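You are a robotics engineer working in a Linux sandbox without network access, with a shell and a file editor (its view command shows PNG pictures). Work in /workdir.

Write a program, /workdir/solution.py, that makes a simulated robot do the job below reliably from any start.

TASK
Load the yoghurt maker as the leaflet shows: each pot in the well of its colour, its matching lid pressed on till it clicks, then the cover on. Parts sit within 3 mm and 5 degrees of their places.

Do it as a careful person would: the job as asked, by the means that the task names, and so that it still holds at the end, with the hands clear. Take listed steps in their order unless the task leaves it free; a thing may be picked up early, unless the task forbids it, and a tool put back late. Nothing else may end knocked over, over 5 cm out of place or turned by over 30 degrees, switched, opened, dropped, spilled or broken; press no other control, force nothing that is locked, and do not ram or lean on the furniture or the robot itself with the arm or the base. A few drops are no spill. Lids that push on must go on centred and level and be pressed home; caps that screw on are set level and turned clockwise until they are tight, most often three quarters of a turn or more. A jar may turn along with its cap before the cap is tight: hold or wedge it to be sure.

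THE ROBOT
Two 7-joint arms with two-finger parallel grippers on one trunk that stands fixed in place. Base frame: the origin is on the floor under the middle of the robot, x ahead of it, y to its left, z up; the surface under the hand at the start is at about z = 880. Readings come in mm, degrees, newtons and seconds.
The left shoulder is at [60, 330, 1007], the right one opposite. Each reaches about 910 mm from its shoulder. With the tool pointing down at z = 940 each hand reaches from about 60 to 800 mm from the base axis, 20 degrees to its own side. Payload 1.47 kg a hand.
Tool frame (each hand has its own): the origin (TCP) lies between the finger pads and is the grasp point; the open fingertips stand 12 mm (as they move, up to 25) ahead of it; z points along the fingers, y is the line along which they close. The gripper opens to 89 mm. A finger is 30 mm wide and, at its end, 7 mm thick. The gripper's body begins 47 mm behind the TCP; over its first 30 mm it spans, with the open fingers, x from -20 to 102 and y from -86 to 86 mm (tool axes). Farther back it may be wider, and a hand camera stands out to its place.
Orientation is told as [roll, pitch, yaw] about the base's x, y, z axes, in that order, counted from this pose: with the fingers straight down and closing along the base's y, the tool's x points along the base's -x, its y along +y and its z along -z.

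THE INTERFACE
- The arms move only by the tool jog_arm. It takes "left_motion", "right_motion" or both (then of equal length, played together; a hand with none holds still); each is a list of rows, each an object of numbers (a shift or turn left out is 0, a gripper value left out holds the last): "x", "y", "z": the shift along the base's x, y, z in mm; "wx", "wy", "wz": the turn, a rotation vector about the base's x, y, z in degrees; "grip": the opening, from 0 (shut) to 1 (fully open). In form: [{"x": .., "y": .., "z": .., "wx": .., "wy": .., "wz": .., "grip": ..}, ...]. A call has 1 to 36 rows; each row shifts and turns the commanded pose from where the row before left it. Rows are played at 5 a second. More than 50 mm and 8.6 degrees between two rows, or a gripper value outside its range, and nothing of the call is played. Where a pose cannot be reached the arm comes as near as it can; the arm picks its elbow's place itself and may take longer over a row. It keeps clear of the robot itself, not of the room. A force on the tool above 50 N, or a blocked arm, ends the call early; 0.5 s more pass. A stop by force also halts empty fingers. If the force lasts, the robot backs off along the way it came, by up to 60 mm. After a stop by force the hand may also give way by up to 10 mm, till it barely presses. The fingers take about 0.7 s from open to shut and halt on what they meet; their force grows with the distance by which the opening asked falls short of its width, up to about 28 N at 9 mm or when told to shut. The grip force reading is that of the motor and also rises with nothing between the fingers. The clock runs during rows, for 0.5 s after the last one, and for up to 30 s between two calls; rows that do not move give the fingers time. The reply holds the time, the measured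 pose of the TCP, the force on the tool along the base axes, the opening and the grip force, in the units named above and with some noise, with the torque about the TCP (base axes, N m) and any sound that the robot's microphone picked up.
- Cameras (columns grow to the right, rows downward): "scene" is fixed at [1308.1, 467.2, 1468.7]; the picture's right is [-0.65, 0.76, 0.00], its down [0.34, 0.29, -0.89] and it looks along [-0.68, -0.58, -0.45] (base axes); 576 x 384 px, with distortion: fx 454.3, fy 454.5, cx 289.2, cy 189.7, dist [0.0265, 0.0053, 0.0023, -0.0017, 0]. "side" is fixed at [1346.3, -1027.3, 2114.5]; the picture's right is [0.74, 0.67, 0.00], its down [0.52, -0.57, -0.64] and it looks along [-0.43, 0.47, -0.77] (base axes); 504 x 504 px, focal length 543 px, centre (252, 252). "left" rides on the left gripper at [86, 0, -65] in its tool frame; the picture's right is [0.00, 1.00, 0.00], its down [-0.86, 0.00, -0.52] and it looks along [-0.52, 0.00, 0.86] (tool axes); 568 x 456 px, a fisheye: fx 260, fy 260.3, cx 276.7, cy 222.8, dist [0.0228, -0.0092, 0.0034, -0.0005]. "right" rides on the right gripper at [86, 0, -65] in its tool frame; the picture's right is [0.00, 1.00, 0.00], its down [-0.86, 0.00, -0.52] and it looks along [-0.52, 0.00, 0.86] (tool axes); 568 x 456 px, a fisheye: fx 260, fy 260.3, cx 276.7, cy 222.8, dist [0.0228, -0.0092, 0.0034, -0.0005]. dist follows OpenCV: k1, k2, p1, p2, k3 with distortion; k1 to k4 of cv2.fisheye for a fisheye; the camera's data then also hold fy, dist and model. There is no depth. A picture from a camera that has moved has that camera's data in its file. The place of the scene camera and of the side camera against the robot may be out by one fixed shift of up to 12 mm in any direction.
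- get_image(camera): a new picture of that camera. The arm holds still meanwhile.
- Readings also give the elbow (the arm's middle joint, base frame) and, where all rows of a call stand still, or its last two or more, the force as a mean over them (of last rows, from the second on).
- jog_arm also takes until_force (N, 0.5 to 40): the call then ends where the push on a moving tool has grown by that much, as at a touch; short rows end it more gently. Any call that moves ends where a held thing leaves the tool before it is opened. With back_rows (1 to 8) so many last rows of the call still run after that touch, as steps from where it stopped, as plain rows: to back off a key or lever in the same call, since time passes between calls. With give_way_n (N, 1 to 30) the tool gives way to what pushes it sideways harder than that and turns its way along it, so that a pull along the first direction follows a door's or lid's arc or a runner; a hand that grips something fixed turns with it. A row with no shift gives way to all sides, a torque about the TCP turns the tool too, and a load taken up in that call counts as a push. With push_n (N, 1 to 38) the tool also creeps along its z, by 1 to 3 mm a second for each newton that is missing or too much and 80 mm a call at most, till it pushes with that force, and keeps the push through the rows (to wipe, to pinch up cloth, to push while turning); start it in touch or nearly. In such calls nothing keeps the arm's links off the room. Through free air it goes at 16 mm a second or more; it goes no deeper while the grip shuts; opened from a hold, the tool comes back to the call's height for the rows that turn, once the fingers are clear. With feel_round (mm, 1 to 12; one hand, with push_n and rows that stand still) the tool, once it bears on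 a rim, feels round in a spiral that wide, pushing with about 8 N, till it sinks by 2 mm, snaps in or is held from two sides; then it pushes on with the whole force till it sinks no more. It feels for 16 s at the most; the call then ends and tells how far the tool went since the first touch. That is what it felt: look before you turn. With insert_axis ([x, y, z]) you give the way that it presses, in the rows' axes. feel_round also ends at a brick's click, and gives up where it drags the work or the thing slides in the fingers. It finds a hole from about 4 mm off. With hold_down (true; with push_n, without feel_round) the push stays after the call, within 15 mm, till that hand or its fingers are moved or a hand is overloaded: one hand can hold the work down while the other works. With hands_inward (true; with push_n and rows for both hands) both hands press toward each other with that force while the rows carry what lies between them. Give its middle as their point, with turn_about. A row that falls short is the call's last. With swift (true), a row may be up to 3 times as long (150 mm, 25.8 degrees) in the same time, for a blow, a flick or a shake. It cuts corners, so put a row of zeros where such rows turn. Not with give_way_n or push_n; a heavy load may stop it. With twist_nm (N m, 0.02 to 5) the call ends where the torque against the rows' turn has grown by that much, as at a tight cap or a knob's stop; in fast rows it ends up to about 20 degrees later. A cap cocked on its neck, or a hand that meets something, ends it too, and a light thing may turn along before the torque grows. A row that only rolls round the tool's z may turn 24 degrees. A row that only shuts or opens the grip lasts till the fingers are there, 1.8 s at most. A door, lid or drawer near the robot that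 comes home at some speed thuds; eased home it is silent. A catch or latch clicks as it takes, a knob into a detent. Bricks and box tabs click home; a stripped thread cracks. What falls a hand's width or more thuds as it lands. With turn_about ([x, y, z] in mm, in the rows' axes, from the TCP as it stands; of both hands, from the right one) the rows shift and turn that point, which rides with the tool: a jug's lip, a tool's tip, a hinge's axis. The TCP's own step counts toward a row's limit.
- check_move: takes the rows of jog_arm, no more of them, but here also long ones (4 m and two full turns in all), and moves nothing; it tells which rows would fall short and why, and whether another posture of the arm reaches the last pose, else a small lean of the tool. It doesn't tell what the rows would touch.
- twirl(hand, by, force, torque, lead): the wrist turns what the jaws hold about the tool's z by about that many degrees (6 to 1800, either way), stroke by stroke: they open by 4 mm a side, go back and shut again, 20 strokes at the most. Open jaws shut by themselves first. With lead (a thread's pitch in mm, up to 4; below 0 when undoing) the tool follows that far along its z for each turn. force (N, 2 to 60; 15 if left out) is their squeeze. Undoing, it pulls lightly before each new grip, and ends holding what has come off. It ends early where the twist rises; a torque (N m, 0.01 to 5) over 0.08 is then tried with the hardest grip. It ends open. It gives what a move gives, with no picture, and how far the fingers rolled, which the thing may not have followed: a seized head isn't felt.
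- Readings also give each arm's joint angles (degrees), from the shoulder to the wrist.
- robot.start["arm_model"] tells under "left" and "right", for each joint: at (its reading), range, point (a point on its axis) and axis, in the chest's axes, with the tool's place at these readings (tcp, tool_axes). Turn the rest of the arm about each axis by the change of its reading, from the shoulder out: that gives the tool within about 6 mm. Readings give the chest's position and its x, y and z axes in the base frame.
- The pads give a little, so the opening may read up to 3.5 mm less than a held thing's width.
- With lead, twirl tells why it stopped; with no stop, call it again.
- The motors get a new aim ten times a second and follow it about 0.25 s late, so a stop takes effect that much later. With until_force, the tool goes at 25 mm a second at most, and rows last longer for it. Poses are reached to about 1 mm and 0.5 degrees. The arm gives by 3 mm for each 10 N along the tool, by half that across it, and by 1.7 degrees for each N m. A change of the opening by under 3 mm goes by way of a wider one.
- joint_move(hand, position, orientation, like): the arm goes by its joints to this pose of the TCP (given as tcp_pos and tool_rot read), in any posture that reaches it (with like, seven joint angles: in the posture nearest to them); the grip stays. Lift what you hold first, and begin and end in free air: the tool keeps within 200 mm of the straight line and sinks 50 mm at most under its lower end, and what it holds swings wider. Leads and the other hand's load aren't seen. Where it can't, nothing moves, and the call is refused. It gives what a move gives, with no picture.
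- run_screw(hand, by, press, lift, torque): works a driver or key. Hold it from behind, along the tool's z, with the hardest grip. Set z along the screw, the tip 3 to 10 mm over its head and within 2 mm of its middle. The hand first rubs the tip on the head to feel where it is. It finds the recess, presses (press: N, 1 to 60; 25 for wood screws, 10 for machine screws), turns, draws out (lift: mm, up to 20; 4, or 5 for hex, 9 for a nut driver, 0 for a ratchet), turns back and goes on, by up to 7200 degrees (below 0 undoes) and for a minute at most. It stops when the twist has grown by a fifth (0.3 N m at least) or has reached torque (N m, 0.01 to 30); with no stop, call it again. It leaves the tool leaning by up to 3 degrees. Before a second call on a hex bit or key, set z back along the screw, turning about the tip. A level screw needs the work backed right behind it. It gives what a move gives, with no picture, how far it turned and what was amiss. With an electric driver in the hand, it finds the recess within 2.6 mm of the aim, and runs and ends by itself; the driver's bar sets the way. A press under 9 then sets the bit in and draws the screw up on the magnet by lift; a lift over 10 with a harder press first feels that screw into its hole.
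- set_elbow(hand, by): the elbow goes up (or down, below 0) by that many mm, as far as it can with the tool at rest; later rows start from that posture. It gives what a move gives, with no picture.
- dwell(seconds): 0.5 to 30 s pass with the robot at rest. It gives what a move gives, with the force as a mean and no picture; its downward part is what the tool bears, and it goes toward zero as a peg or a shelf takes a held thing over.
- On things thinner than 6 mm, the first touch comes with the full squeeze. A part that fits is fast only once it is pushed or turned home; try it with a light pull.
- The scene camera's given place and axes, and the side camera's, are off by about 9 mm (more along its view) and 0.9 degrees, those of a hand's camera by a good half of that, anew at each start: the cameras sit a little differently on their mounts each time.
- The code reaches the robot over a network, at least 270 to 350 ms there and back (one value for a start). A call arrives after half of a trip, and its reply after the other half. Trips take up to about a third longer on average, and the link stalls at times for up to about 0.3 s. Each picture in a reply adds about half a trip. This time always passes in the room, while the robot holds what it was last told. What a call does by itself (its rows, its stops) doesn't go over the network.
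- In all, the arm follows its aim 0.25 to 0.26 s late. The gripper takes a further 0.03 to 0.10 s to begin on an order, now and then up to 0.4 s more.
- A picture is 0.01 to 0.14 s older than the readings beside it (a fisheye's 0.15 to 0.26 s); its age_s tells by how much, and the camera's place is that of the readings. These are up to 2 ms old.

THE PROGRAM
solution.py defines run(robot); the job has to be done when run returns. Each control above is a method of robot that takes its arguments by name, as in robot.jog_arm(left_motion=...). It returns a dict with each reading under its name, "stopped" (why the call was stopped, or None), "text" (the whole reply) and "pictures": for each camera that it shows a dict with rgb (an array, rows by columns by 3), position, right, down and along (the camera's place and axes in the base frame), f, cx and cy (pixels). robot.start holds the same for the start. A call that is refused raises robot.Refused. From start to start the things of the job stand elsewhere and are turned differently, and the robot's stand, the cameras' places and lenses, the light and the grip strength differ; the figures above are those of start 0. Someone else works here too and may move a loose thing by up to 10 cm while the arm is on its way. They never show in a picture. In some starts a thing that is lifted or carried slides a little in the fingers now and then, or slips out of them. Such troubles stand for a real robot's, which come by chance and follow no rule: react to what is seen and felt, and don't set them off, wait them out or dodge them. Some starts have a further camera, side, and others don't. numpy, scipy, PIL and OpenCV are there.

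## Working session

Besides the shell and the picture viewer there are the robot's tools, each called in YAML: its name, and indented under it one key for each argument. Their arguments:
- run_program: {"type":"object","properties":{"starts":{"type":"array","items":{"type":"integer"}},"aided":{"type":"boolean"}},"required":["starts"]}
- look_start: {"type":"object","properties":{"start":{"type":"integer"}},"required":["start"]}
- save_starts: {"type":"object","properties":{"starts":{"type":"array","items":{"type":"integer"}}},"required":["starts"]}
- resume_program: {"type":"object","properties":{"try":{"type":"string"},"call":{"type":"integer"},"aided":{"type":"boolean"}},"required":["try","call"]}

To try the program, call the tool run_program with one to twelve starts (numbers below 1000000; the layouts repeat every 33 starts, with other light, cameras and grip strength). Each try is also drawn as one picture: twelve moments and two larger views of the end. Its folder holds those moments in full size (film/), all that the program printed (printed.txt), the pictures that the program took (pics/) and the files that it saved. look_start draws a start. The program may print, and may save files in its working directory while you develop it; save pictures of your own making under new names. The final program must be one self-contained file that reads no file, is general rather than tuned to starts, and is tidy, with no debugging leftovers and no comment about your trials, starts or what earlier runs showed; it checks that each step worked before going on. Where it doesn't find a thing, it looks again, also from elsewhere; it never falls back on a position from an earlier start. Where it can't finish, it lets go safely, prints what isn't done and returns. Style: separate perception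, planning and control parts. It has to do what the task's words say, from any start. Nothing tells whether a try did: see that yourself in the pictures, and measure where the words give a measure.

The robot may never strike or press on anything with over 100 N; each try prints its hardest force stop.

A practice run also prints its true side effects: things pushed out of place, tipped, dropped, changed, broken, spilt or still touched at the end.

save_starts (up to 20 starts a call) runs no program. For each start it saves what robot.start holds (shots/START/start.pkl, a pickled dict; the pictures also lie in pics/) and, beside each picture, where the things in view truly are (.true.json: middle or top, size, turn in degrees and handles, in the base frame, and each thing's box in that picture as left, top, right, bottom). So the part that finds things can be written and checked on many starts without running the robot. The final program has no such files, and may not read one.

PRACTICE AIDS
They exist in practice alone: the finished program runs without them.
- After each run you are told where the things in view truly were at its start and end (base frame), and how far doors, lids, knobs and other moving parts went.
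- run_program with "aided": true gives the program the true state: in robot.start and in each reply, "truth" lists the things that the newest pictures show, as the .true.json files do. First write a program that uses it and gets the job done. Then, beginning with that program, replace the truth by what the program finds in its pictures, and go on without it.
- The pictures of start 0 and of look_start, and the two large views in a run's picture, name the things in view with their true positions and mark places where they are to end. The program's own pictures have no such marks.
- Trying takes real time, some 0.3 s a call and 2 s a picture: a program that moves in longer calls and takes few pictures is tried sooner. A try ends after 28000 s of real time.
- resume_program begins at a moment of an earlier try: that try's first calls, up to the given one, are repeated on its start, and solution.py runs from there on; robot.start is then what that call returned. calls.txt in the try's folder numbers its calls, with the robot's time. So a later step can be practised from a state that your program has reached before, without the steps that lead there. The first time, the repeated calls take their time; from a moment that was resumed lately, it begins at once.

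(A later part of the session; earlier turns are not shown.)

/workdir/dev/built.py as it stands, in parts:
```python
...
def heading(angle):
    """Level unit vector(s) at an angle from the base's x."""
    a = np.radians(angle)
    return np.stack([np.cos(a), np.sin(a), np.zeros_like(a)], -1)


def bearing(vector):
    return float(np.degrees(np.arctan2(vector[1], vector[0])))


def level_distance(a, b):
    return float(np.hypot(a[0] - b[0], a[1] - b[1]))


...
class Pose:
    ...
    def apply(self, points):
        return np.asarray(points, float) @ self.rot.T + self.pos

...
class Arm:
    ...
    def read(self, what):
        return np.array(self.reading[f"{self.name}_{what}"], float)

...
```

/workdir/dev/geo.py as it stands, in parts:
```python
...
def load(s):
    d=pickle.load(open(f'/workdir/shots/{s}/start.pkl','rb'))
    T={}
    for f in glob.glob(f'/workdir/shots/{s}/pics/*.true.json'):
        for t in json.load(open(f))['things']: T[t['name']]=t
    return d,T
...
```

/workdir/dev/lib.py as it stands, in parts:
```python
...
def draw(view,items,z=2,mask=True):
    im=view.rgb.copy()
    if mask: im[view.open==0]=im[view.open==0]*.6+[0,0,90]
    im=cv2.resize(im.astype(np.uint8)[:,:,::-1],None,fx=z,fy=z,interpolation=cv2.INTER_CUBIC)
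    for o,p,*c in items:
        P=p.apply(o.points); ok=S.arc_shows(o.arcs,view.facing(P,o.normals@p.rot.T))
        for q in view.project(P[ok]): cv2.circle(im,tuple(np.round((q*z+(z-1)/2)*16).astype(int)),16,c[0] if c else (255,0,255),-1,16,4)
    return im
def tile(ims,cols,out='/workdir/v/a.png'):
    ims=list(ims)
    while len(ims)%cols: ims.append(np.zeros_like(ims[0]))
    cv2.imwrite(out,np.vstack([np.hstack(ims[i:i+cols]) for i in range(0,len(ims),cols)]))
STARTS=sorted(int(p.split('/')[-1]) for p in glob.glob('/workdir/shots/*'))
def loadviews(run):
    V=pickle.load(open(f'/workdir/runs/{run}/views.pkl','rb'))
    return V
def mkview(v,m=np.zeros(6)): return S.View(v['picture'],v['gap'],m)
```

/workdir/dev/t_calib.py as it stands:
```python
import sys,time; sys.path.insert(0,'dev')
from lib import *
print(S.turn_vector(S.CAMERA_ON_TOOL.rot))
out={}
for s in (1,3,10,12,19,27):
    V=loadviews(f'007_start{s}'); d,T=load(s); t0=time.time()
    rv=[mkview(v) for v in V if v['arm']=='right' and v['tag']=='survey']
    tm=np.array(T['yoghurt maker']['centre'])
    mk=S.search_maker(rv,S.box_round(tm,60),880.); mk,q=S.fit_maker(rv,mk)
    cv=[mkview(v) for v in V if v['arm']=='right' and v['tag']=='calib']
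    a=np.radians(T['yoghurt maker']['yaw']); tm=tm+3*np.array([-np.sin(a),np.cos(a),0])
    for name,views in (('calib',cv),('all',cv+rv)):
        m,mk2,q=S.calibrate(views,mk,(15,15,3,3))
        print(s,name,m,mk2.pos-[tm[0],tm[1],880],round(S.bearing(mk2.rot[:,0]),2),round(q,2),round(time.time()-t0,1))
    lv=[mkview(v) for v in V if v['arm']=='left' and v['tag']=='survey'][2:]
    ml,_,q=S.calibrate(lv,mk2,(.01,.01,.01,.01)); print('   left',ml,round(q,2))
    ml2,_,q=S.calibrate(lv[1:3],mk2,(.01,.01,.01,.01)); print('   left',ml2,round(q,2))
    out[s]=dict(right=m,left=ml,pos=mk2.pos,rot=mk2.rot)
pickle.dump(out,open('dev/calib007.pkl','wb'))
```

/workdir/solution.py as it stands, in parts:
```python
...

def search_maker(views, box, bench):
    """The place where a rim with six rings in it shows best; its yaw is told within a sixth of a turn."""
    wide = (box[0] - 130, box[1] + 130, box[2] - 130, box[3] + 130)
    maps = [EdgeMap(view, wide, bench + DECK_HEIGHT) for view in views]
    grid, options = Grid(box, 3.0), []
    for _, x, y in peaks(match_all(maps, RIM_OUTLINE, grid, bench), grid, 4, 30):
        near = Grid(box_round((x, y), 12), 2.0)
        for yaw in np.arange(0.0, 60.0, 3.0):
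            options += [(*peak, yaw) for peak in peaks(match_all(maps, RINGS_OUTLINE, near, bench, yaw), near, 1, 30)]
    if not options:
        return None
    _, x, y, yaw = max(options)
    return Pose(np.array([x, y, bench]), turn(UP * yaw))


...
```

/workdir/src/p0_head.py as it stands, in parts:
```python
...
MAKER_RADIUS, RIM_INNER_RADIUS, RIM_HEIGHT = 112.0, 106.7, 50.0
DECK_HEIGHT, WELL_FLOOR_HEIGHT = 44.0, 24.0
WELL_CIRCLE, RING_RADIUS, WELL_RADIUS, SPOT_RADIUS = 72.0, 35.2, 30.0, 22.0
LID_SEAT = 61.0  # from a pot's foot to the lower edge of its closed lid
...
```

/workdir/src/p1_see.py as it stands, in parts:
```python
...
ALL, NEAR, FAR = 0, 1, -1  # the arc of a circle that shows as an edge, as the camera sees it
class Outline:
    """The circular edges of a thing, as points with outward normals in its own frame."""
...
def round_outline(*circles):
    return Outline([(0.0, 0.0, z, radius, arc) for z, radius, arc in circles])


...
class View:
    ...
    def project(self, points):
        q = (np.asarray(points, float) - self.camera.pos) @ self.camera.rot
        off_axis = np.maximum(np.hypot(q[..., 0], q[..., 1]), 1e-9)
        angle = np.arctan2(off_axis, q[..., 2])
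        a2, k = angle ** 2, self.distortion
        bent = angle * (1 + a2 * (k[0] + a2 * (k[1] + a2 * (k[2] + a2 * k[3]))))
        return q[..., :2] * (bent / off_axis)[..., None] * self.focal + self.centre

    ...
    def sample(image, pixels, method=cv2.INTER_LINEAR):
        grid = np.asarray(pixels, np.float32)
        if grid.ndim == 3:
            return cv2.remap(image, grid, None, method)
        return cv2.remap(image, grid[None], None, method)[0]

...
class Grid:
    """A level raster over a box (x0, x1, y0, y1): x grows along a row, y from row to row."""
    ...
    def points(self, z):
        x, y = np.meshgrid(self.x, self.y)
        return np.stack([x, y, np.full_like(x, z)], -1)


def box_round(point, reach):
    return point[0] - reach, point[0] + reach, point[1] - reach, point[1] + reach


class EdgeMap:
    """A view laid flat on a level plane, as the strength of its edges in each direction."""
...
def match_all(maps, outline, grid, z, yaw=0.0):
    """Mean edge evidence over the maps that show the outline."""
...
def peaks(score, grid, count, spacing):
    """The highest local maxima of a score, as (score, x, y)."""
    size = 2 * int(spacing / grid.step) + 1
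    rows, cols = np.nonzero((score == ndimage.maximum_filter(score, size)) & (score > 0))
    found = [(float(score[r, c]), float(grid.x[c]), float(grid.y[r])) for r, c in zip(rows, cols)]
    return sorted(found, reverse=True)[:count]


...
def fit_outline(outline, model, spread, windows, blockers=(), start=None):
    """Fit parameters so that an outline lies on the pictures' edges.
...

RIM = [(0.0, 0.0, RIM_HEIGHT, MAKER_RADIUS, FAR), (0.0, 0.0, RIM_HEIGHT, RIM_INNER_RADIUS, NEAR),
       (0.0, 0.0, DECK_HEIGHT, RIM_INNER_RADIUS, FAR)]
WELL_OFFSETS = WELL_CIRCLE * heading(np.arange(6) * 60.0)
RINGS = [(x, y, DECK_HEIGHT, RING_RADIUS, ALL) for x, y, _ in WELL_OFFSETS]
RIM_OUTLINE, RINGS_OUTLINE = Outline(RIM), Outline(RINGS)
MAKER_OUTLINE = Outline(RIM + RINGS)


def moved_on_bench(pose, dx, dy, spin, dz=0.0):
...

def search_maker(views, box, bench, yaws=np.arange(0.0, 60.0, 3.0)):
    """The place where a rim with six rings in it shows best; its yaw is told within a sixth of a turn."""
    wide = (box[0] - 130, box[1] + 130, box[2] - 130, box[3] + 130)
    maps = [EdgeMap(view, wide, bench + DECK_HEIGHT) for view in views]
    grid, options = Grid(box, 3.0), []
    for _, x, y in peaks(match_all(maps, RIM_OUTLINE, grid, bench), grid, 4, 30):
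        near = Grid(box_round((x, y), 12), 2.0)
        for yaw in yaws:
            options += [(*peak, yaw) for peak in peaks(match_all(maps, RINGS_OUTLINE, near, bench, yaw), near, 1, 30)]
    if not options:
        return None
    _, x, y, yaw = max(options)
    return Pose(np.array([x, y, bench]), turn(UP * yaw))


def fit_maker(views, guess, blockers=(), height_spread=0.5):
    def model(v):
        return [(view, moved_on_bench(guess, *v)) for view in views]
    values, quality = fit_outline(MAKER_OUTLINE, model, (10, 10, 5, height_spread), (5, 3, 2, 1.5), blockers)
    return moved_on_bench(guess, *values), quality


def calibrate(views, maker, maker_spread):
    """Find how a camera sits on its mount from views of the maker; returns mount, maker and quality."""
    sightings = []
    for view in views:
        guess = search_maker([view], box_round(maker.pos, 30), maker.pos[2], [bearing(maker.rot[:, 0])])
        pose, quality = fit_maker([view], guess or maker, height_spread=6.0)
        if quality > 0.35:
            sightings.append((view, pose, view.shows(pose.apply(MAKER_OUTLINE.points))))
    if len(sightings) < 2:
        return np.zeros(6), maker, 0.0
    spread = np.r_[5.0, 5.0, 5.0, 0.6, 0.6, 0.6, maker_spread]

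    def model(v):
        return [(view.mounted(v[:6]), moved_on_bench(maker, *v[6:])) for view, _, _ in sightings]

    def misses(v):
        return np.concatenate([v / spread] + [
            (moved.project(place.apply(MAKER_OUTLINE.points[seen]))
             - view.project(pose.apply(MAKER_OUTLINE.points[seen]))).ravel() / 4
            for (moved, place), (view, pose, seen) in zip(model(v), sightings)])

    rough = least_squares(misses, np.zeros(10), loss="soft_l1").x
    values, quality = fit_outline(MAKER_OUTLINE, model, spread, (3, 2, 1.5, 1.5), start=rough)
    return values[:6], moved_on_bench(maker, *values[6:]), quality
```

```bash
cd /workdir; cat > dev/t2.py <<'E'
import sys,time; sys.path.insert(0,'dev')
from lib import *
ims=[]
for s in (27,3):
    V=loadviews(f'007_start{s}'); d,T=load(s); t0=time.time()
    rv=[mkview(v) for v in V if v['arm']=='right' and v['tag']=='survey']
    tm=np.array(T['yoghurt maker']['centre'])
    mk=S.search_maker(rv,S.box_round(tm,60),880.); mk,q=S.fit_maker(rv,mk)
    cv=[mkview(v) for v in V if v['arm']=='right' and v['tag']=='calib']
    for view in cv:
        g=S.search_maker([view],S.box_round(mk.pos,30),880.,[S.bearing(mk.rot[:,0])])
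        p,q=S.fit_maker([view],g,height_spread=6.); print(s,g.pos,p.pos,S.bearing(p.rot[:,0]),q)
        im=draw(view,[(S.MAKER_OUTLINE,p)]); c=(view.project(p.pos+[0,0,44])*2).astype(int)
        im=cv2.copyMakeBorder(im,300,300,300,300,0); ims.append(im[c[1]+40:c[1]+560,c[0]+60:c[0]+540])
tile(ims,4)
E
python3 dev/t2.py
```

```text
27 [ 645.86 -188.08  880.  ] [ 644.42 -188.77  883.11] 32.63249881265061 0.591715976331361
27 [ 629.86 -182.08  880.  ] [ 630.29 -181.92  879.57] 31.907762627592756 0.6041666666666666
27 [ 630.86 -184.08  880.  ] [ 631.67 -183.36  881.66] 32.93659828093234 0.6028571428571429
27 [ 636.86 -170.08  880.  ] [ 636.67 -170.81  880.99] 32.03685928831696 0.5222222222222223
3 [ 660.01 -329.44  880.  ] [ 659.26 -329.57  881.37] 29.867426727141947 0.5933734939759037
3 [ 658.01 -326.44  880.  ] [ 659.   -326.61  880.59] 29.351126333544407 0.5729166666666666
3 [ 659.01 -327.44  880.  ] [ 660.08 -327.74  879.37] 30.000942697323186 0.5982905982905983
3 [ 661.01 -328.44  880.  ] [ 660.8  -328.63  879.86] 29.460732223288225 0.5331412103746398
```

View /workdir/v/a.png

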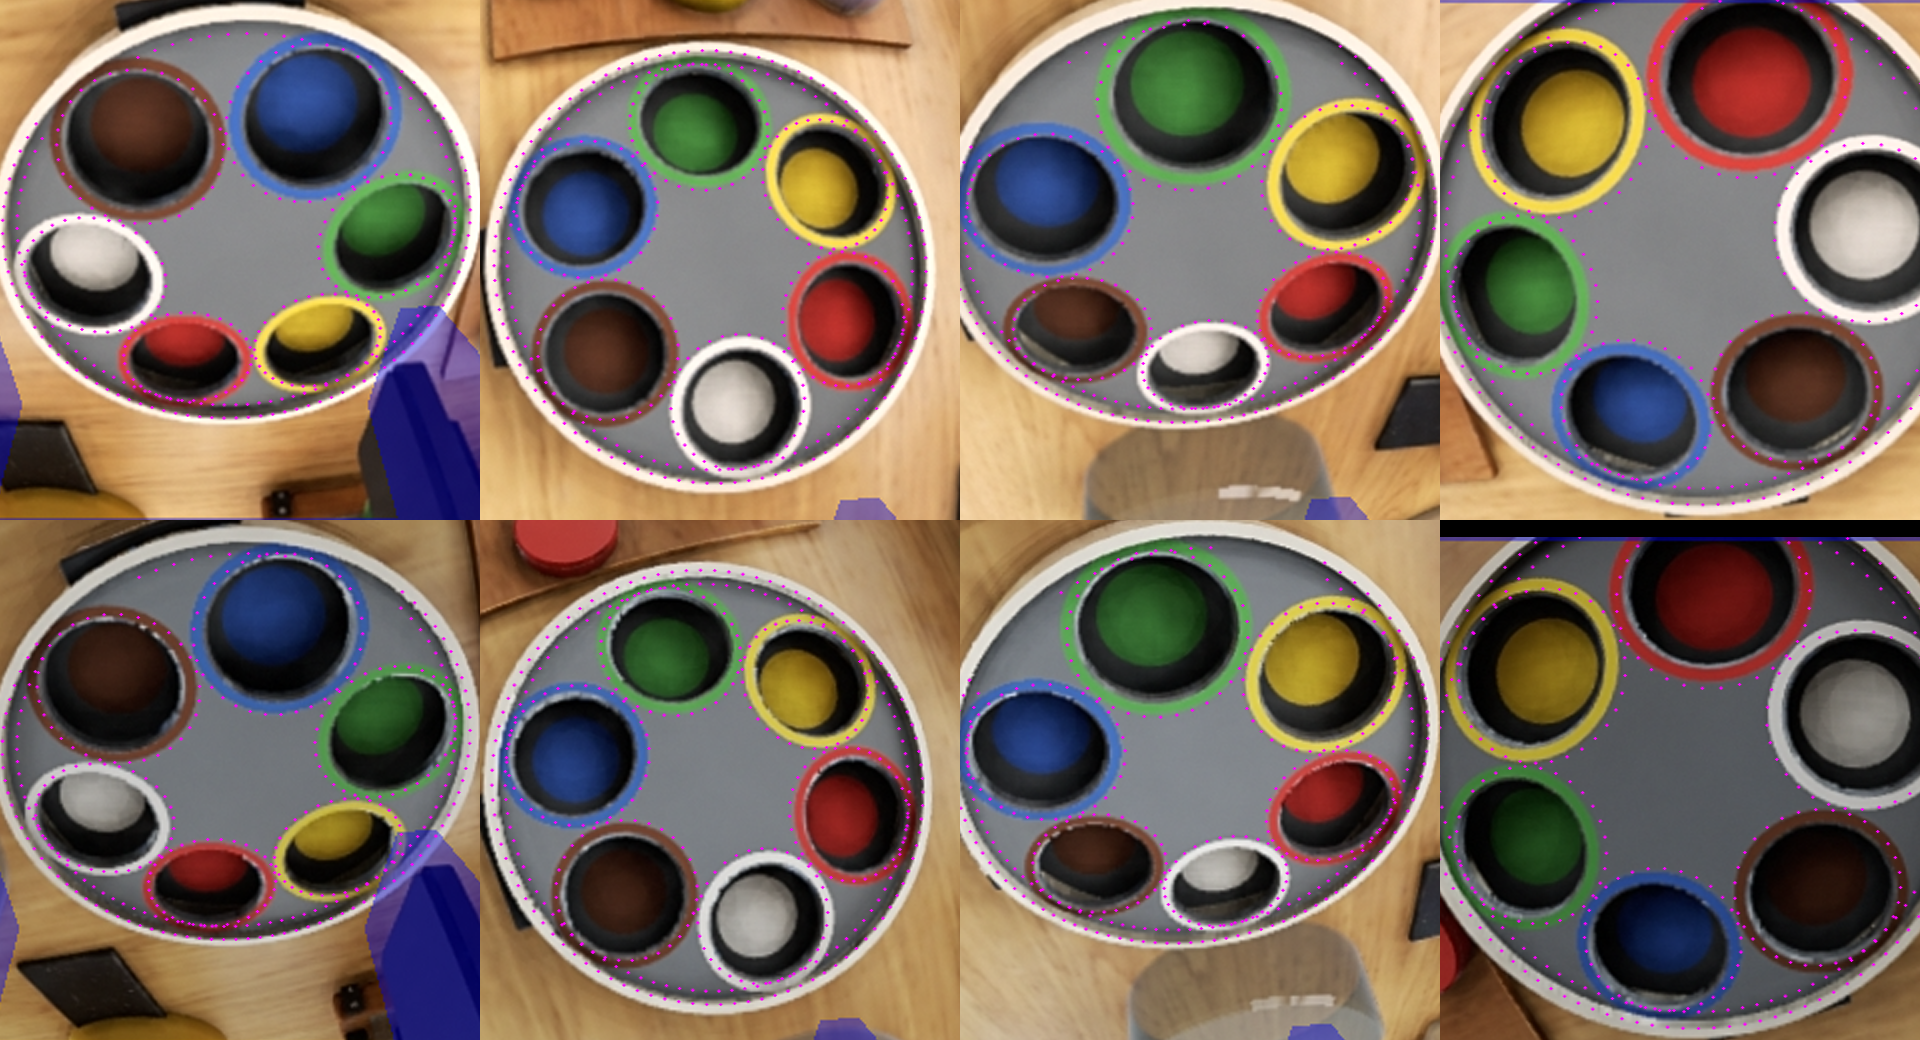

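```bash
cd /workdir; cat > dev/t3.py <<'E'
import sys,time; sys.path.insert(0,'dev')
from lib import *
C=pickle.load(open('dev/calib007.pkl','rb'))
rows=[]
for s in (19,1):
    V=loadviews(f'007_start{s}'); c=C[s]; mk=S.Pose(c['pos'],c['rot'])
    cv=[mkview(v,c['right']) for v in V if v['arm']=='right' and v['tag']=='calib']
    r=np.arange(24,40,.1); a=np.arange(0,360,3.)
    for view in (cv[0],cv[3]):
        ims=[]
        for w in S.WELL_OFFSETS:
            cen=mk.apply(w+[0,0,44]); b=S.bearing(view.camera.pos-cen)
            P=cen+r[:,None,None]*S.heading(a+b)[None]
            im=view.sample(view.rgb,view.project(P),cv2.INTER_CUBIC)
            im=cv2.resize(im,None,fx=2.5,fy=1.5)
            for k in range(25,40,5): im[int((k-24)*15),::6]=(255,0,255)
            ims.append(im)
        rows.append(np.hstack(ims))
cv2.imwrite('v/a.png',np.clip(np.vstack(rows),0,255).astype(np.uint8)[:,:,::-1])
E
python3 dev/t3.py
```

```text
(no output)
```

View /workdir/v/a.png

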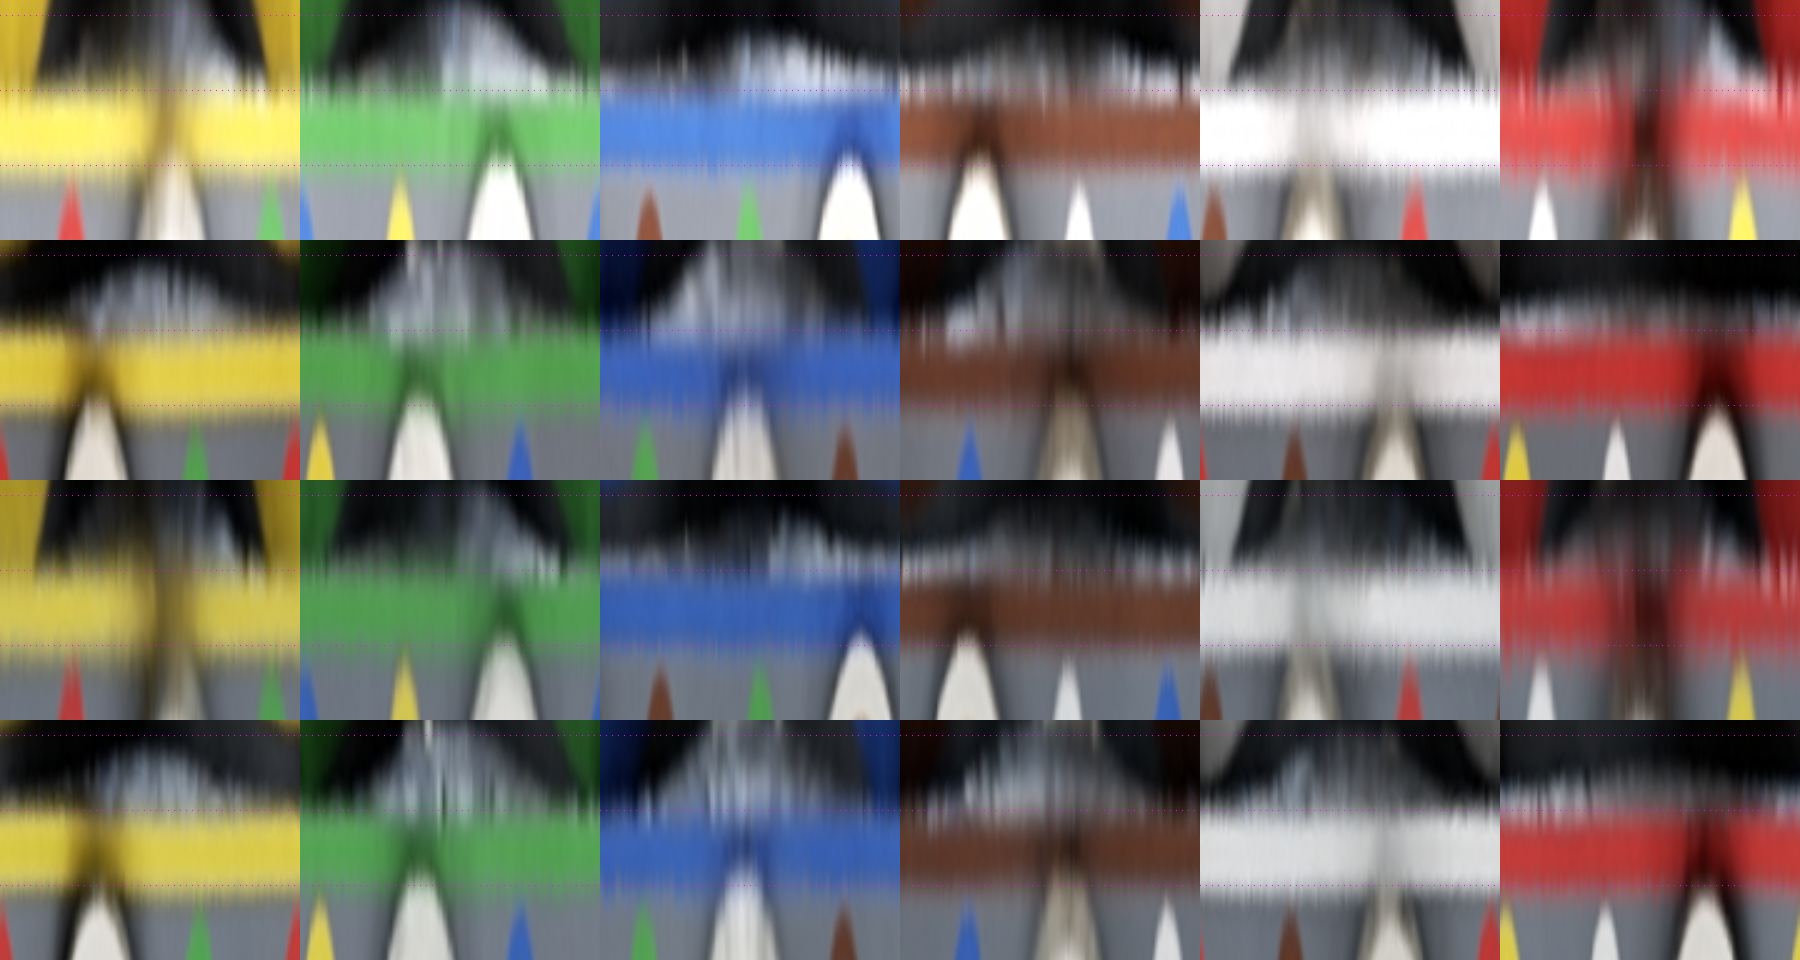

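```bash
cd /workdir; python3 - <<'E'
p=open('src/p1_see.py').read()
p=p.replace('''RINGS = [(x, y, DECK_HEIGHT, RING_RADIUS, ALL) for x, y, _ in WELL_OFFSETS]
RIM_OUTLINE, RINGS_OUTLINE = Outline(RIM), Outline(RINGS)
MAKER_OUTLINE = Outline(RIM + RINGS)
''','''RINGS = [(x, y, DECK_HEIGHT, RING_RADIUS, ALL) for x, y, _ in WELL_OFFSETS]
WELL_MOUTHS = [(x, y, DECK_HEIGHT, WELL_RADIUS, ALL) for x, y, _ in WELL_OFFSETS]
RIM_OUTLINE, WELLS_OUTLINE = Outline(RIM), Outline(RINGS + WELL_MOUTHS)
MAKER_OUTLINE, MAKER_ALL_EDGES = Outline(RIM + RINGS), Outline(RIM + RINGS + WELL_MOUTHS)
''').replace("match_all(maps, RINGS_OUTLINE,","match_all(maps, WELLS_OUTLINE,")
p=p.replace("RIM_HEIGHT, RIM_INNER_RADIUS, NEAR)","RIM_HEIGHT, RIM_INNER_RADIUS, ALL)")
p=p.replace('''    values, quality = fit_outline(MAKER_OUTLINE, model, (10, 10, 5, height_spread), (5, 3, 2, 1.5), blockers)
''','''    spread = (10, 10, 5, height_spread)
    rough, _ = fit_outline(MAKER_ALL_EDGES, model, spread, (4, 3, 2), blockers)
    values, quality = fit_outline(MAKER_OUTLINE, model, spread, (2, 1.5), blockers, rough)
''')
open('src/p1_see.py','w').write(p)
p=open('src/p0_head.py').read().replace("72.0, 35.2, 30.0","72.0, 35.3, 30.0"); open('src/p0_head.py','w').write(p)
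E
python3 dev/t2.py; python3 dev/t_calib.py
```

```text
27 [ 645.59 -189.71  880.  ] [ 645.19 -189.8   881.61] 32.21672725777824 0.48564593301435405
27 [ 630.59 -182.71  880.  ] [ 630.75 -182.03  878.93] 32.117084544820486 0.5541666666666667
27 [ 631.59 -181.71  880.  ] [ 630.92 -180.31  883.26] 32.179513076999 0.5525114155251142
27 [ 637.59 -169.71  880.  ] [ 637.61 -169.69  883.33] 32.828213433563036 0.6394557823129252
3 [ 659.14 -331.41  880.  ] [ 659.32 -331.34  879.66] 28.9919143647313 0.5143540669856459
3 [ 659.14 -327.41  880.  ] [ 659.15 -326.53  880.56] 29.136793689717447 0.5291666666666667
3 [ 660.14 -326.41  880.  ] [ 660.61 -325.4   880.6 ] 29.160444868601303 0.5502283105022832
3 [ 661.14 -328.41  880.  ] [ 661.8  -327.92  881.61] 28.97435558471946 0.6126760563380281
[-24.5  -24.5   87.56]
1 calib [-0.75 -0.98 -1.24 -0.16 -0.65  0.17] [0.22 0.79 1.04] 29.72 0.84 2.8
1 all [-0.76 -1.08 -1.13 -0.19 -0.65  0.22] [0.21 0.73 1.04] 29.68 0.82 3.9
   left [ 1.07  6.76 -1.73 -0.06 -0.    0.14] 0.78
   left [ 0.83  6.49 -1.7  -0.09  0.05  0.12] 0.78
3 calib [-1.18 -1.57  3.41 -0.29  0.65 -0.5 ] [ 2.12  2.46 -1.84] 29.68 0.55 2.7
3 all [-3.56  1.46  5.19  0.28  1.24 -0.64] [ 1.95  2.22 -1.21] 29.92 0.56 3.8
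   left [ 3.89 -8.42  6.72 -0.76 -0.25  0.23] 0.66
   left [ 2.76 -5.69  4.14 -0.36 -0.11  0.09] 0.6
10 calib [ 1.07 -4.37  1.45  0.02  0.44  0.1 ] [ 2.87  0.78 -2.24] 30.59 0.52 3.2
10 all [ 4.97 -2.13  3.44  0.41 -0.13 -0.29] [ 1.54  0.05 -2.14] 31.0 0.5 4.3
   left [2.08 2.22 4.59 0.58 0.36 0.14] 0.74
   left [ 0.48 -1.78  3.66 -0.02  0.48 -0.07] 0.71
12 calib [-2.4   1.12  4.29 -0.06 -0.09 -0.25] [ 0.06 -0.19  2.02] 29.96 0.86 4.8
12 all [-2.51  0.88  4.4  -0.12 -0.03 -0.32] [ 0.07 -0.22  1.99] 30.07 0.83 6.7
   left [-1.9  -3.68  2.07 -0.06  0.06  0.52] 0.72
   left [-1.94 -1.62  2.46  0.34  0.06  0.66] 0.77
19 calib [-0.77  3.3   5.12 -0.23 -0.18 -0.22] [-0.03  0.85  0.63] 29.98 0.84 4.5
19 all [-0.83  3.38  5.2  -0.22 -0.16 -0.22] [-0.04  0.83  0.64] 29.99 0.82 6.2
   left [ 5.97  1.49 -0.    0.71  0.27 -0.2 ] 0.79
   left [ 5.87  1.36  0.03  0.69  0.29 -0.21] 0.8
27 calib [ 4.87 -3.11  1.78  0.54  0.81  0.2 ] [ 1.64  1.44 -1.19] 32.91 0.56 4.0
27 all [ 7.97 -3.81  3.46  0.48  0.32 -0.21] [ 1.19  1.16 -2.24] 32.8 0.52 5.1
   left [ 2.96  1.49 -9.02  0.36  0.43 -0.34] 0.79
   left [ 2.84  0.75 -9.02  0.25  0.44 -0.41] 0.8
```

```bash
cd /workdir; python3 - <<'E'
import sys; sys.path.insert(0,'dev')
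from lib import *
for s in STARTS:
    d,T=load(s)
    print(s,T['yoghurt maker']['size'],T['yoghurt maker cover']['size'] if 'yoghurt maker cover' in T else None,{tuple(t['size']) for n,t in T.items() if n.endswith('pot')},{tuple(t['size']) for n,t in T.items() if n.endswith('pot lid')},T.get('yoghurt pot board',{}).get('size'))
E
```

```text
0 [224.0, 230.0, 50.0] [212.0, 212.0, 94.0] {(56.0, 56.0, 72.0)} {(58.0, 58.0, 16.0)} None
1 [224.0, 230.0, 50.0] [212.0, 212.0, 94.0] {(56.0, 56.0, 72.0)} {(58.0, 58.0, 16.0)} None
2 [224.0, 230.0, 50.0] [212.0, 212.0, 94.0] {(56.0, 56.0, 72.0)} {(58.0, 58.0, 16.0)} [345.0, 260.0, 9.0]
3 [224.0, 230.0, 50.0] [212.0, 212.0, 94.0] {(56.0, 56.0, 72.0)} {(58.0, 58.0, 16.0)} None
4 [224.0, 230.0, 50.0] [212.0, 212.0, 94.0] {(56.0, 56.0, 72.0)} {(58.0, 58.0, 16.0)} [345.0, 260.0, 9.0]
5 [224.0, 230.0, 50.0] [212.0, 212.0, 94.0] {(56.0, 56.0, 72.0)} {(58.0, 58.0, 16.0)} [345.0, 260.0, 9.0]
6 [224.0, 230.0, 50.0] [212.0, 212.0, 94.0] {(56.0, 56.0, 72.0)} {(58.0, 58.0, 16.0)} [345.0, 260.0, 9.0]
7 [224.0, 230.0, 50.0] [212.0, 212.0, 94.0] {(56.0, 56.0, 72.0)} {(58.0, 58.0, 16.0)} [345.0, 260.0, 9.0]
8 [224.0, 230.0, 50.0] [212.0, 212.0, 94.0] {(56.0, 56.0, 72.0)} {(58.0, 58.0, 16.0)} [345.0, 260.0, 9.0]
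9 [224.0, 230.0, 50.0] [212.0, 212.0, 94.0] {(56.0, 56.0, 72.0)} {(58.0, 58.0, 16.0)} [345.0, 260.0, 9.0]
10 [224.0, 230.0, 50.0] [212.0, 212.0, 94.0] {(56.0, 56.0, 72.0)} {(58.0, 58.0, 16.0)} [345.0, 260.0, 9.0]
11 [224.0, 230.0, 50.0] [212.0, 212.0, 94.0] {(56.0, 56.0, 72.0)} {(58.0, 58.0, 16.0)} [345.0, 260.0, 9.0]
12 [224.0, 230.0, 50.0] [212.0, 212.0, 94.0] {(56.0, 56.0, 72.0)} {(58.0, 58.0, 16.0)} [345.0, 260.0, 9.0]
13 [224.0, 230.0, 50.0] [212.0, 212.0, 94.0] {(56.0, 56.0, 72.0)} {(58.0, 58.0, 16.0)} [345.0, 260.0, 9.0]
14 [224.0, 230.0, 50.0] [212.0, 212.0, 94.0] {(56.0, 56.0, 72.0)} {(58.0, 58.0, 16.0)} [345.0, 260.0, 9.0]
15 [224.0, 230.0, 50.0] [212.0, 212.0, 94.0] {(56.0, 56.0, 72.0)} {(58.0, 58.0, 16.0)} [345.0, 260.0, 9.0]
16 [224.0, 230.0, 50.0] [212.0, 212.0, 94.0] {(56.0, 56.0, 72.0)} {(58.0, 58.0, 16.0)} [345.0, 260.0, 9.0]
17 [224.0, 230.0, 50.0] [212.0, 212.0, 94.0] {(56.0, 56.0, 72.0)} {(58.0, 58.0, 16.0)} [345.0, 260.0, 9.0]
18 [224.0, 230.0, 50.0] [212.0, 212.0, 94.0] {(56.0, 56.0, 72.0)} {(58.0, 58.0, 16.0)} [345.0, 260.0, 9.0]
19 [224.0, 230.0, 50.0] [212.0, 212.0, 94.0] {(56.0, 56.0, 72.0)} {(58.0, 58.0, 16.0)} [345.0, 260.0, 9.0]
20 [224.0, 230.0, 50.0] [212.0, 212.0, 94.0] {(56.0, 56.0, 72.0)} {(58.0, 58.0, 16.0)} [345.0, 260.0, 9.0]
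21 [224.0, 230.0, 50.0] [212.0, 212.0, 94.0] {(56.0, 56.0, 72.0)} {(58.0, 58.0, 16.0)} [345.0, 260.0, 9.0]
22 [224.0, 230.0, 50.0] [212.0, 212.0, 94.0] {(56.0, 56.0, 72.0)} {(58.0, 58.0, 16.0)} [345.0, 260.0, 9.0]
23 [224.0, 230.0, 50.0] [212.0, 212.0, 94.0] {(56.0, 56.0, 72.0)} {(58.0, 58.0, 16.0)} [345.0, 260.0, 9.0]
24 [224.0, 230.0, 50.0] [212.0, 212.0, 94.0] {(56.0, 56.0, 72.0)} {(58.0, 58.0, 16.0)} [345.0, 260.0, 9.0]
25 [224.0, 230.0, 50.0] [212.0, 212.0, 94.0] {(56.0, 56.0, 72.0)} {(58.0, 58.0, 16.0)} [345.0, 260.0, 9.0]
26 [224.0, 230.0, 50.0] [212.0, 212.0, 94.0] {(56.0, 56.0, 72.0)} {(58.0, 58.0, 16.0)} [345.0, 260.0, 9.0]
27 [224.0, 230.0, 50.0] [212.0, 212.0, 94.0] {(56.0, 56.0, 72.0)} {(58.0, 58.0, 16.0)} [345.0, 260.0, 9.0]
28 [224.0, 230.0, 50.0] [212.0, 212.0, 94.0] {(56.0, 56.0, 72.0)} {(58.0, 58.0, 16.0)} [345.0, 260.0, 9.0]
29 [224.0, 230.0, 50.0] [212.0, 212.0, 94.0] {(56.0, 56.0, 72.0)} {(58.0, 58.0, 16.0)} [345.0, 260.0, 9.0]
30 [224.0, 230.0, 50.0] [212.0, 212.0, 94.0] {(56.0, 56.0, 72.0)} {(58.0, 58.0, 16.0)} [345.0, 260.0, 9.0]
31 [224.0, 230.0, 50.0] [212.0, 212.0, 94.0] {(56.0, 56.0, 72.0)} {(58.0, 58.0, 16.0)} [345.0, 260.0, 9.0]
32 [224.0, 230.0, 50.0] [212.0, 212.0, 94.0] {(56.0, 56.0, 72.0)} {(58.0, 58.0, 16.0)} [345.0, 260.0, 9.0]
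33 [224.0, 230.0, 50.0] [212.0, 212.0, 94.0] {(56.0, 56.0, 72.0)} {(58.0, 58.0, 16.0)} None
34 [224.0, 230.0, 50.0] [212.0, 212.0, 94.0] {(56.0, 56.0, 72.0)} {(58.0, 58.0, 16.0)} [345.0, 260.0, 9.0]
35 [224.0, 230.0, 50.0] [212.0, 212.0, 94.0] {(56.0, 56.0, 72.0)} {(58.0, 58.0, 16.0)} [345.0, 260.0, 9.0]
76 [224.0, 230.0, 50.0] [212.0, 212.0, 94.0] {(56.0, 56.0, 72.0)} {(58.0, 58.0, 16.0)} None
111 [224.0, 230.0, 50.0] [212.0, 212.0, 94.0] {(56.0, 56.0, 72.0)} {(58.0, 58.0, 16.0)} [345.0, 260.0, 9.0]
1002 [224.0, 230.0, 50.0] [212.0, 212.0, 94.0] {(56.0, 56.0, 72.0)} {(58.0, 58.0, 16.0)} [345.0, 260.0, 9.0]
5010 [224.0, 230.0, 50.0] [212.0, 212.0, 94.0] {(56.0, 56.0, 72.0)} {(58.0, 58.0, 16.0)} [345.0, 260.0, 9.0]
70012 [224.0, 230.0, 50.0] [212.0, 212.0, 94.0] {(56.0, 56.0, 72.0)} {(58.0, 58.0, 16.0)} [345.0, 260.0, 9.0]
```

```bash
cd /workdir; cat > dev/t4.py <<'E'
import sys,time; sys.path.insert(0,'dev')
from lib import *
ims=[]
for s in (19,27,3,10):
    V=loadviews(f'007_start{s}'); d,T=load(s)
    tm=np.array(T['yoghurt maker']['centre'])
    cv=[mkview(v) for v in V if v['arm']=='right' and v['tag']=='calib']
    for view in (cv[1],cv[3]):
        g=S.search_maker([view],S.box_round(tm,30),880.)
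        p,q=S.fit_maker([view],g,height_spread=6.); print(s,g.pos,p.pos,S.bearing(p.rot[:,0]),q)
        G=S.Grid(S.box_round(p.pos,120),.5); im=view.sample(view.rgb,view.project(G.points(p.pos[2]+44)),cv2.INTER_CUBIC)
        im=np.clip(im,0,255).astype(np.uint8)[:,:,::-1].copy()
        for w in S.WELL_OFFSETS:
            c=(p.apply(w)[:2]-p.pos[:2]+120)*2
            cv2.circle(im,tuple((c*16).astype(int)),int(35.3*2*16),(255,0,255),1,16,4)
        ims.append(im)
tile(ims,4)
E
python3 dev/t4.py
```

```text
19 [ 611. -276.  880.] [ 611.07 -274.5   884.96] 29.845964510726215 0.7708333333333334
19 [ 614. -283.  880.] [ 613.75 -282.35  883.08] 29.918057126671744 0.8583333333333333
27 [ 631. -183.  880.] [ 631.36 -182.16  878.22] 32.6199743405837 0.5604166666666667
27 [ 638. -171.  880.] [ 638.28 -171.25  878.97] 32.734285049227694 0.49206349206349204
3 [ 659. -327.  880.] [ 659.12 -326.55  880.6 ] 29.758542476231465 0.51875
3 [ 663. -328.  880.] [ 661.82 -327.89  881.59] 30.40724860998142 0.6276346604215457
10 [ 661. -177.  880.] [ 658.8  -177.65  883.3 ] 30.19925476071192 0.5375
10 [ 663. -171.  880.] [ 663.05 -169.95  881.7 ] 30.304043652845188 0.5846153846153846
```

View /workdir/v/a.png

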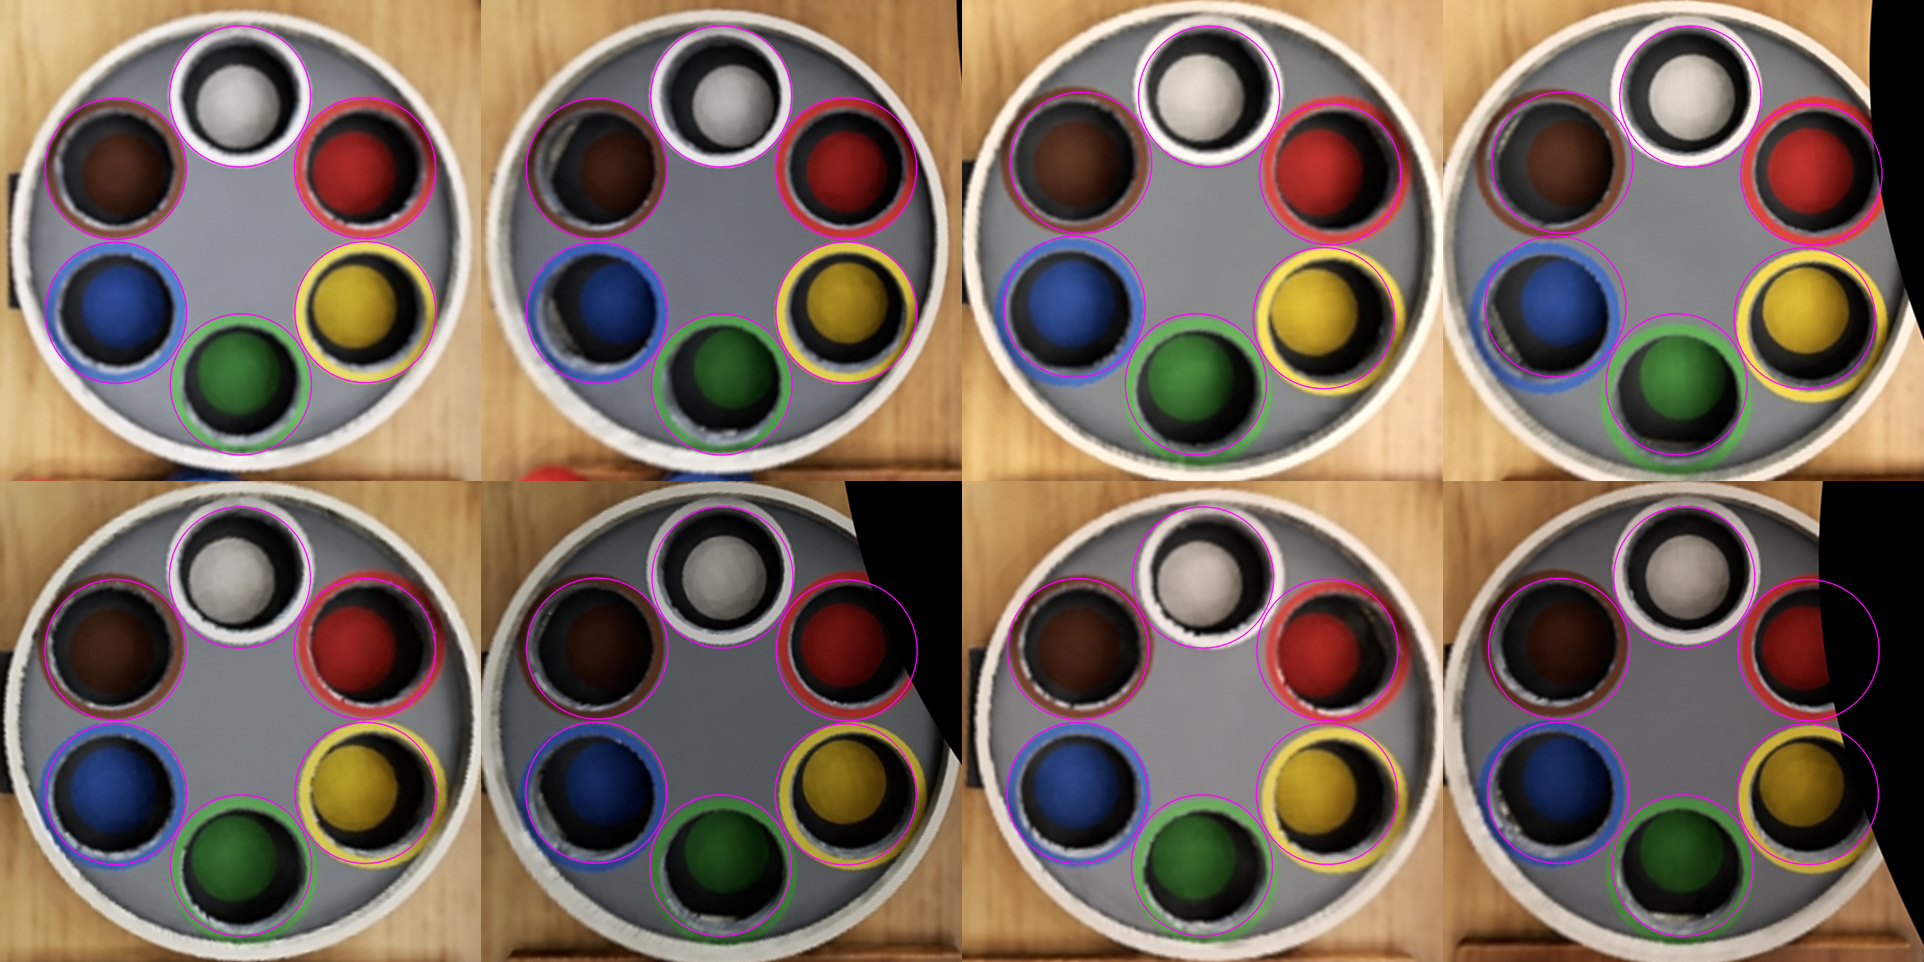

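```bash
cd /workdir; python3 - <<'E'
p=open('src/p1_see.py').read()
p=p.replace('''def search_maker(views, box, bench, yaws=np.arange(0.0, 60.0, 3.0)):''','''def search_maker(views, box, bench):''').replace("for yaw in yaws:","for yaw in np.arange(0.0, 60.0, 3.0):")
p=p.replace('''def calibrate(views, maker, maker_spread):
    """Find how a camera sits on its mount from views of the maker; returns mount, maker and quality."""
    sightings = []
    for view in views:
        guess = search_maker([view], box_round(maker.pos, 30), maker.pos[2], [bearing(maker.rot[:, 0])])
        pose, quality = fit_maker([view], guess or maker, height_spread=6.0)
        if quality > 0.35:
''','''def sight_maker(view, maker):
    """Where the maker seems to be to a camera whose mount is not known yet."""
    edge_map = EdgeMap(view, box_round(maker.pos, 170), maker.pos[2] + DECK_HEIGHT, 1.5)
    grid, options = Grid(box_round(maker.pos, 36), 1.5), []
    for z in maker.pos[2] + np.arange(-20.0, 21.0, 4.0):
        score = match_all([edge_map], MAKER_ALL_EDGES, grid, z, bearing(maker.rot[:, 0]))
        options += [(*peak, z) for peak in peaks(score, grid, 1, 30)]
    fits = [fit_maker([view], Pose(np.array(place), maker.rot), height_spread=6.0)
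            for _, *place in sorted(options, reverse=True)[:3]]
    return max(fits, key=lambda fit: fit[1], default=(maker, 0.0))


def calibrate(views, maker, maker_spread):
    """Find how a camera sits on its mount from views of the maker; returns mount, maker and quality."""
    sightings = []
    for view in views:
        pose, quality = sight_maker(view, maker)
        if quality > 0.5:
''').replace("np.r_[5.0, 5.0, 5.0, 0.6","np.r_[5.0, 5.0, 8.0, 0.6")
open('src/p1_see.py','w').write(p)
E
python3 dev/t_calib.py
```

```text
[-24.5  -24.5   87.56]
1 calib [-0.75 -0.98 -1.24 -0.16 -0.65  0.17] [0.22 0.79 1.04] 29.72 0.84 8.0
1 all [-0.76 -1.07 -1.13 -0.18 -0.65  0.22] [0.22 0.73 1.05] 29.68 0.82 18.2
   left [ 1.07  6.78 -1.75 -0.05 -0.    0.14] 0.78
   left [ 0.82  6.5  -1.72 -0.09  0.05  0.12] 0.78
3 calib [ 0.79 -1.63 10.26 -0.22  0.26 -0.67] [0.02 1.58 1.18] 30.19 0.87 6.9
3 all [ 1.25 -1.52 10.26 -0.2   0.13 -0.6 ] [-0.    1.47  1.21] 30.07 0.85 16.6
   left [ 3.07 -9.06  5.05 -0.88 -0.35  0.28] 0.64
   left [ 1.98 -9.42  3.56 -0.8  -0.29  0.04] 0.65
10 calib [ 2.22 -5.72  7.76 -0.27  0.22 -0.26] [-0.15 -0.3   1.12] 31.55 0.86 8.3
10 all [ 2.4  -5.63  7.78 -0.25  0.19 -0.26] [-0.16 -0.35  1.14] 31.54 0.81 18.4
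   left [1.9  0.58 1.8  0.19 0.29 0.19] 0.74
   left [2.28 1.13 2.12 0.29 0.2  0.21] 0.78
12 calib [-2.4   1.11  4.29 -0.06 -0.09 -0.24] [ 0.06 -0.19  2.02] 29.96 0.86 8.8
12 all [-2.52  0.88  4.4  -0.12 -0.03 -0.32] [ 0.07 -0.22  1.99] 30.07 0.83 18.6
   left [-0.98 -2.12  3.47  0.3  -0.18  0.5 ] 0.75
   left [-1.55 -1.49  2.97  0.39 -0.05  0.65] 0.77
19 calib [-0.78  3.3   5.12 -0.23 -0.18 -0.22] [-0.03  0.85  0.62] 29.99 0.84 9.8
19 all [-0.83  3.39  5.21 -0.22 -0.16 -0.22] [-0.03  0.83  0.64] 29.99 0.82 23.4
   left [ 6.02  1.43  0.05  0.7   0.26 -0.21] 0.79
   left [ 5.87  1.35  0.04  0.69  0.29 -0.22] 0.8
27 calib [ 6.29 -4.79  8.69  0.18  0.59 -0.27] [-0.61  0.22  1.91] 32.36 0.87 9.8
27 all [ 6.79 -4.6   8.74  0.22  0.44 -0.09] [-0.52 -0.01  1.98] 32.12 0.83 23.2
   left [  4.8    2.73 -11.92   0.24   0.     0.02] 0.8
   left [  4.56   2.6  -11.96   0.22   0.04   0.04] 0.81
```

```bash
cd /workdir; cat >> dev/lib.py <<'E'
def survey(s,run='007'):
    C=pickle.load(open(f'/workdir/dev/calib{run}.pkl','rb'))[s]
    V=loadviews(f'{run}_start{s}')
    return [mkview(v,C[v['arm']]) for v in V if v['tag']!='still'],S.Pose(C['pos'],C['rot']),load(s)[1]
E
cat > dev/t5.py <<'E'
import sys,time; sys.path.insert(0,'dev')
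from lib import *
POT=S.round_outline((67,22.5,S.ALL),(52,28.2,S.NEAR),(30,28.2,S.NEAR))
LID=S.round_outline((16.3,27.5,S.ALL),(0,29.1,S.NEAR))
ims=[]
for s in (1,10,12):
    views,mk,T=survey(s); b=880.5; t0=time.time()
    G=S.Grid(S.WORK_AREA,2.)
    wide=(140,1000,-850,560)
    row=[]
    for name,O,z in (('pot',POT,50),('lid',LID,15)):
        maps=[S.EdgeMap(v,wide,b+z) for v in views]
        sc=np.maximum(S.match_all(maps,O,G,b),S.match_all(maps,O,G,b+9))
        pk=S.peaks(sc,G,10,20)
        tr=[t for n,t in T.items() if n.endswith('yoghurt pot' if name=='pot' else 'pot lid')]
        print(s,name,round(time.time()-t0,1),[(round(p[0],2),int(min(S.level_distance(p[1:],t['centre']) for t in tr))) for p in pk])
        ims.append(cv2.applyColorMap(np.clip(sc*400,0,255).astype(np.uint8),cv2.COLORMAP_JET))
tile(ims,6)
E
python3 dev/t5.py
```

```text
1 pot 23.2 [(0.62, 1), (0.59, 1), (0.52, 1), (0.52, 1), (0.47, 1), (0.43, 1), (0.29, 266), (0.29, 266), (0.27, 213), (0.27, 220)]
1 lid 41.3 [(0.68, 1), (0.67, 0), (0.66, 0), (0.66, 1), (0.63, 0), (0.62, 1), (0.33, 277), (0.32, 128), (0.32, 234), (0.31, 164)]
10 pot 22.9 [(0.61, 1), (0.54, 1), (0.51, 1), (0.44, 1), (0.42, 1), (0.39, 2), (0.28, 273), (0.27, 275), (0.25, 230), (0.25, 154)]
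10 lid 35.6 [(0.71, 1), (0.7, 1), (0.64, 1), (0.63, 1), (0.63, 1), (0.46, 1), (0.37, 102), (0.35, 211), (0.31, 226), (0.3, 257)]
12 pot 20.6 [(0.59, 2), (0.55, 1), (0.52, 1), (0.47, 7), (0.46, 1), (0.43, 1), (0.3, 227), (0.29, 263), (0.28, 169), (0.26, 215)]
12 lid 35.4 [(0.72, 1), (0.7, 1), (0.68, 0), (0.66, 1), (0.65, 0), (0.49, 1), (0.35, 213), (0.33, 161), (0.33, 236), (0.31, 263)]
```

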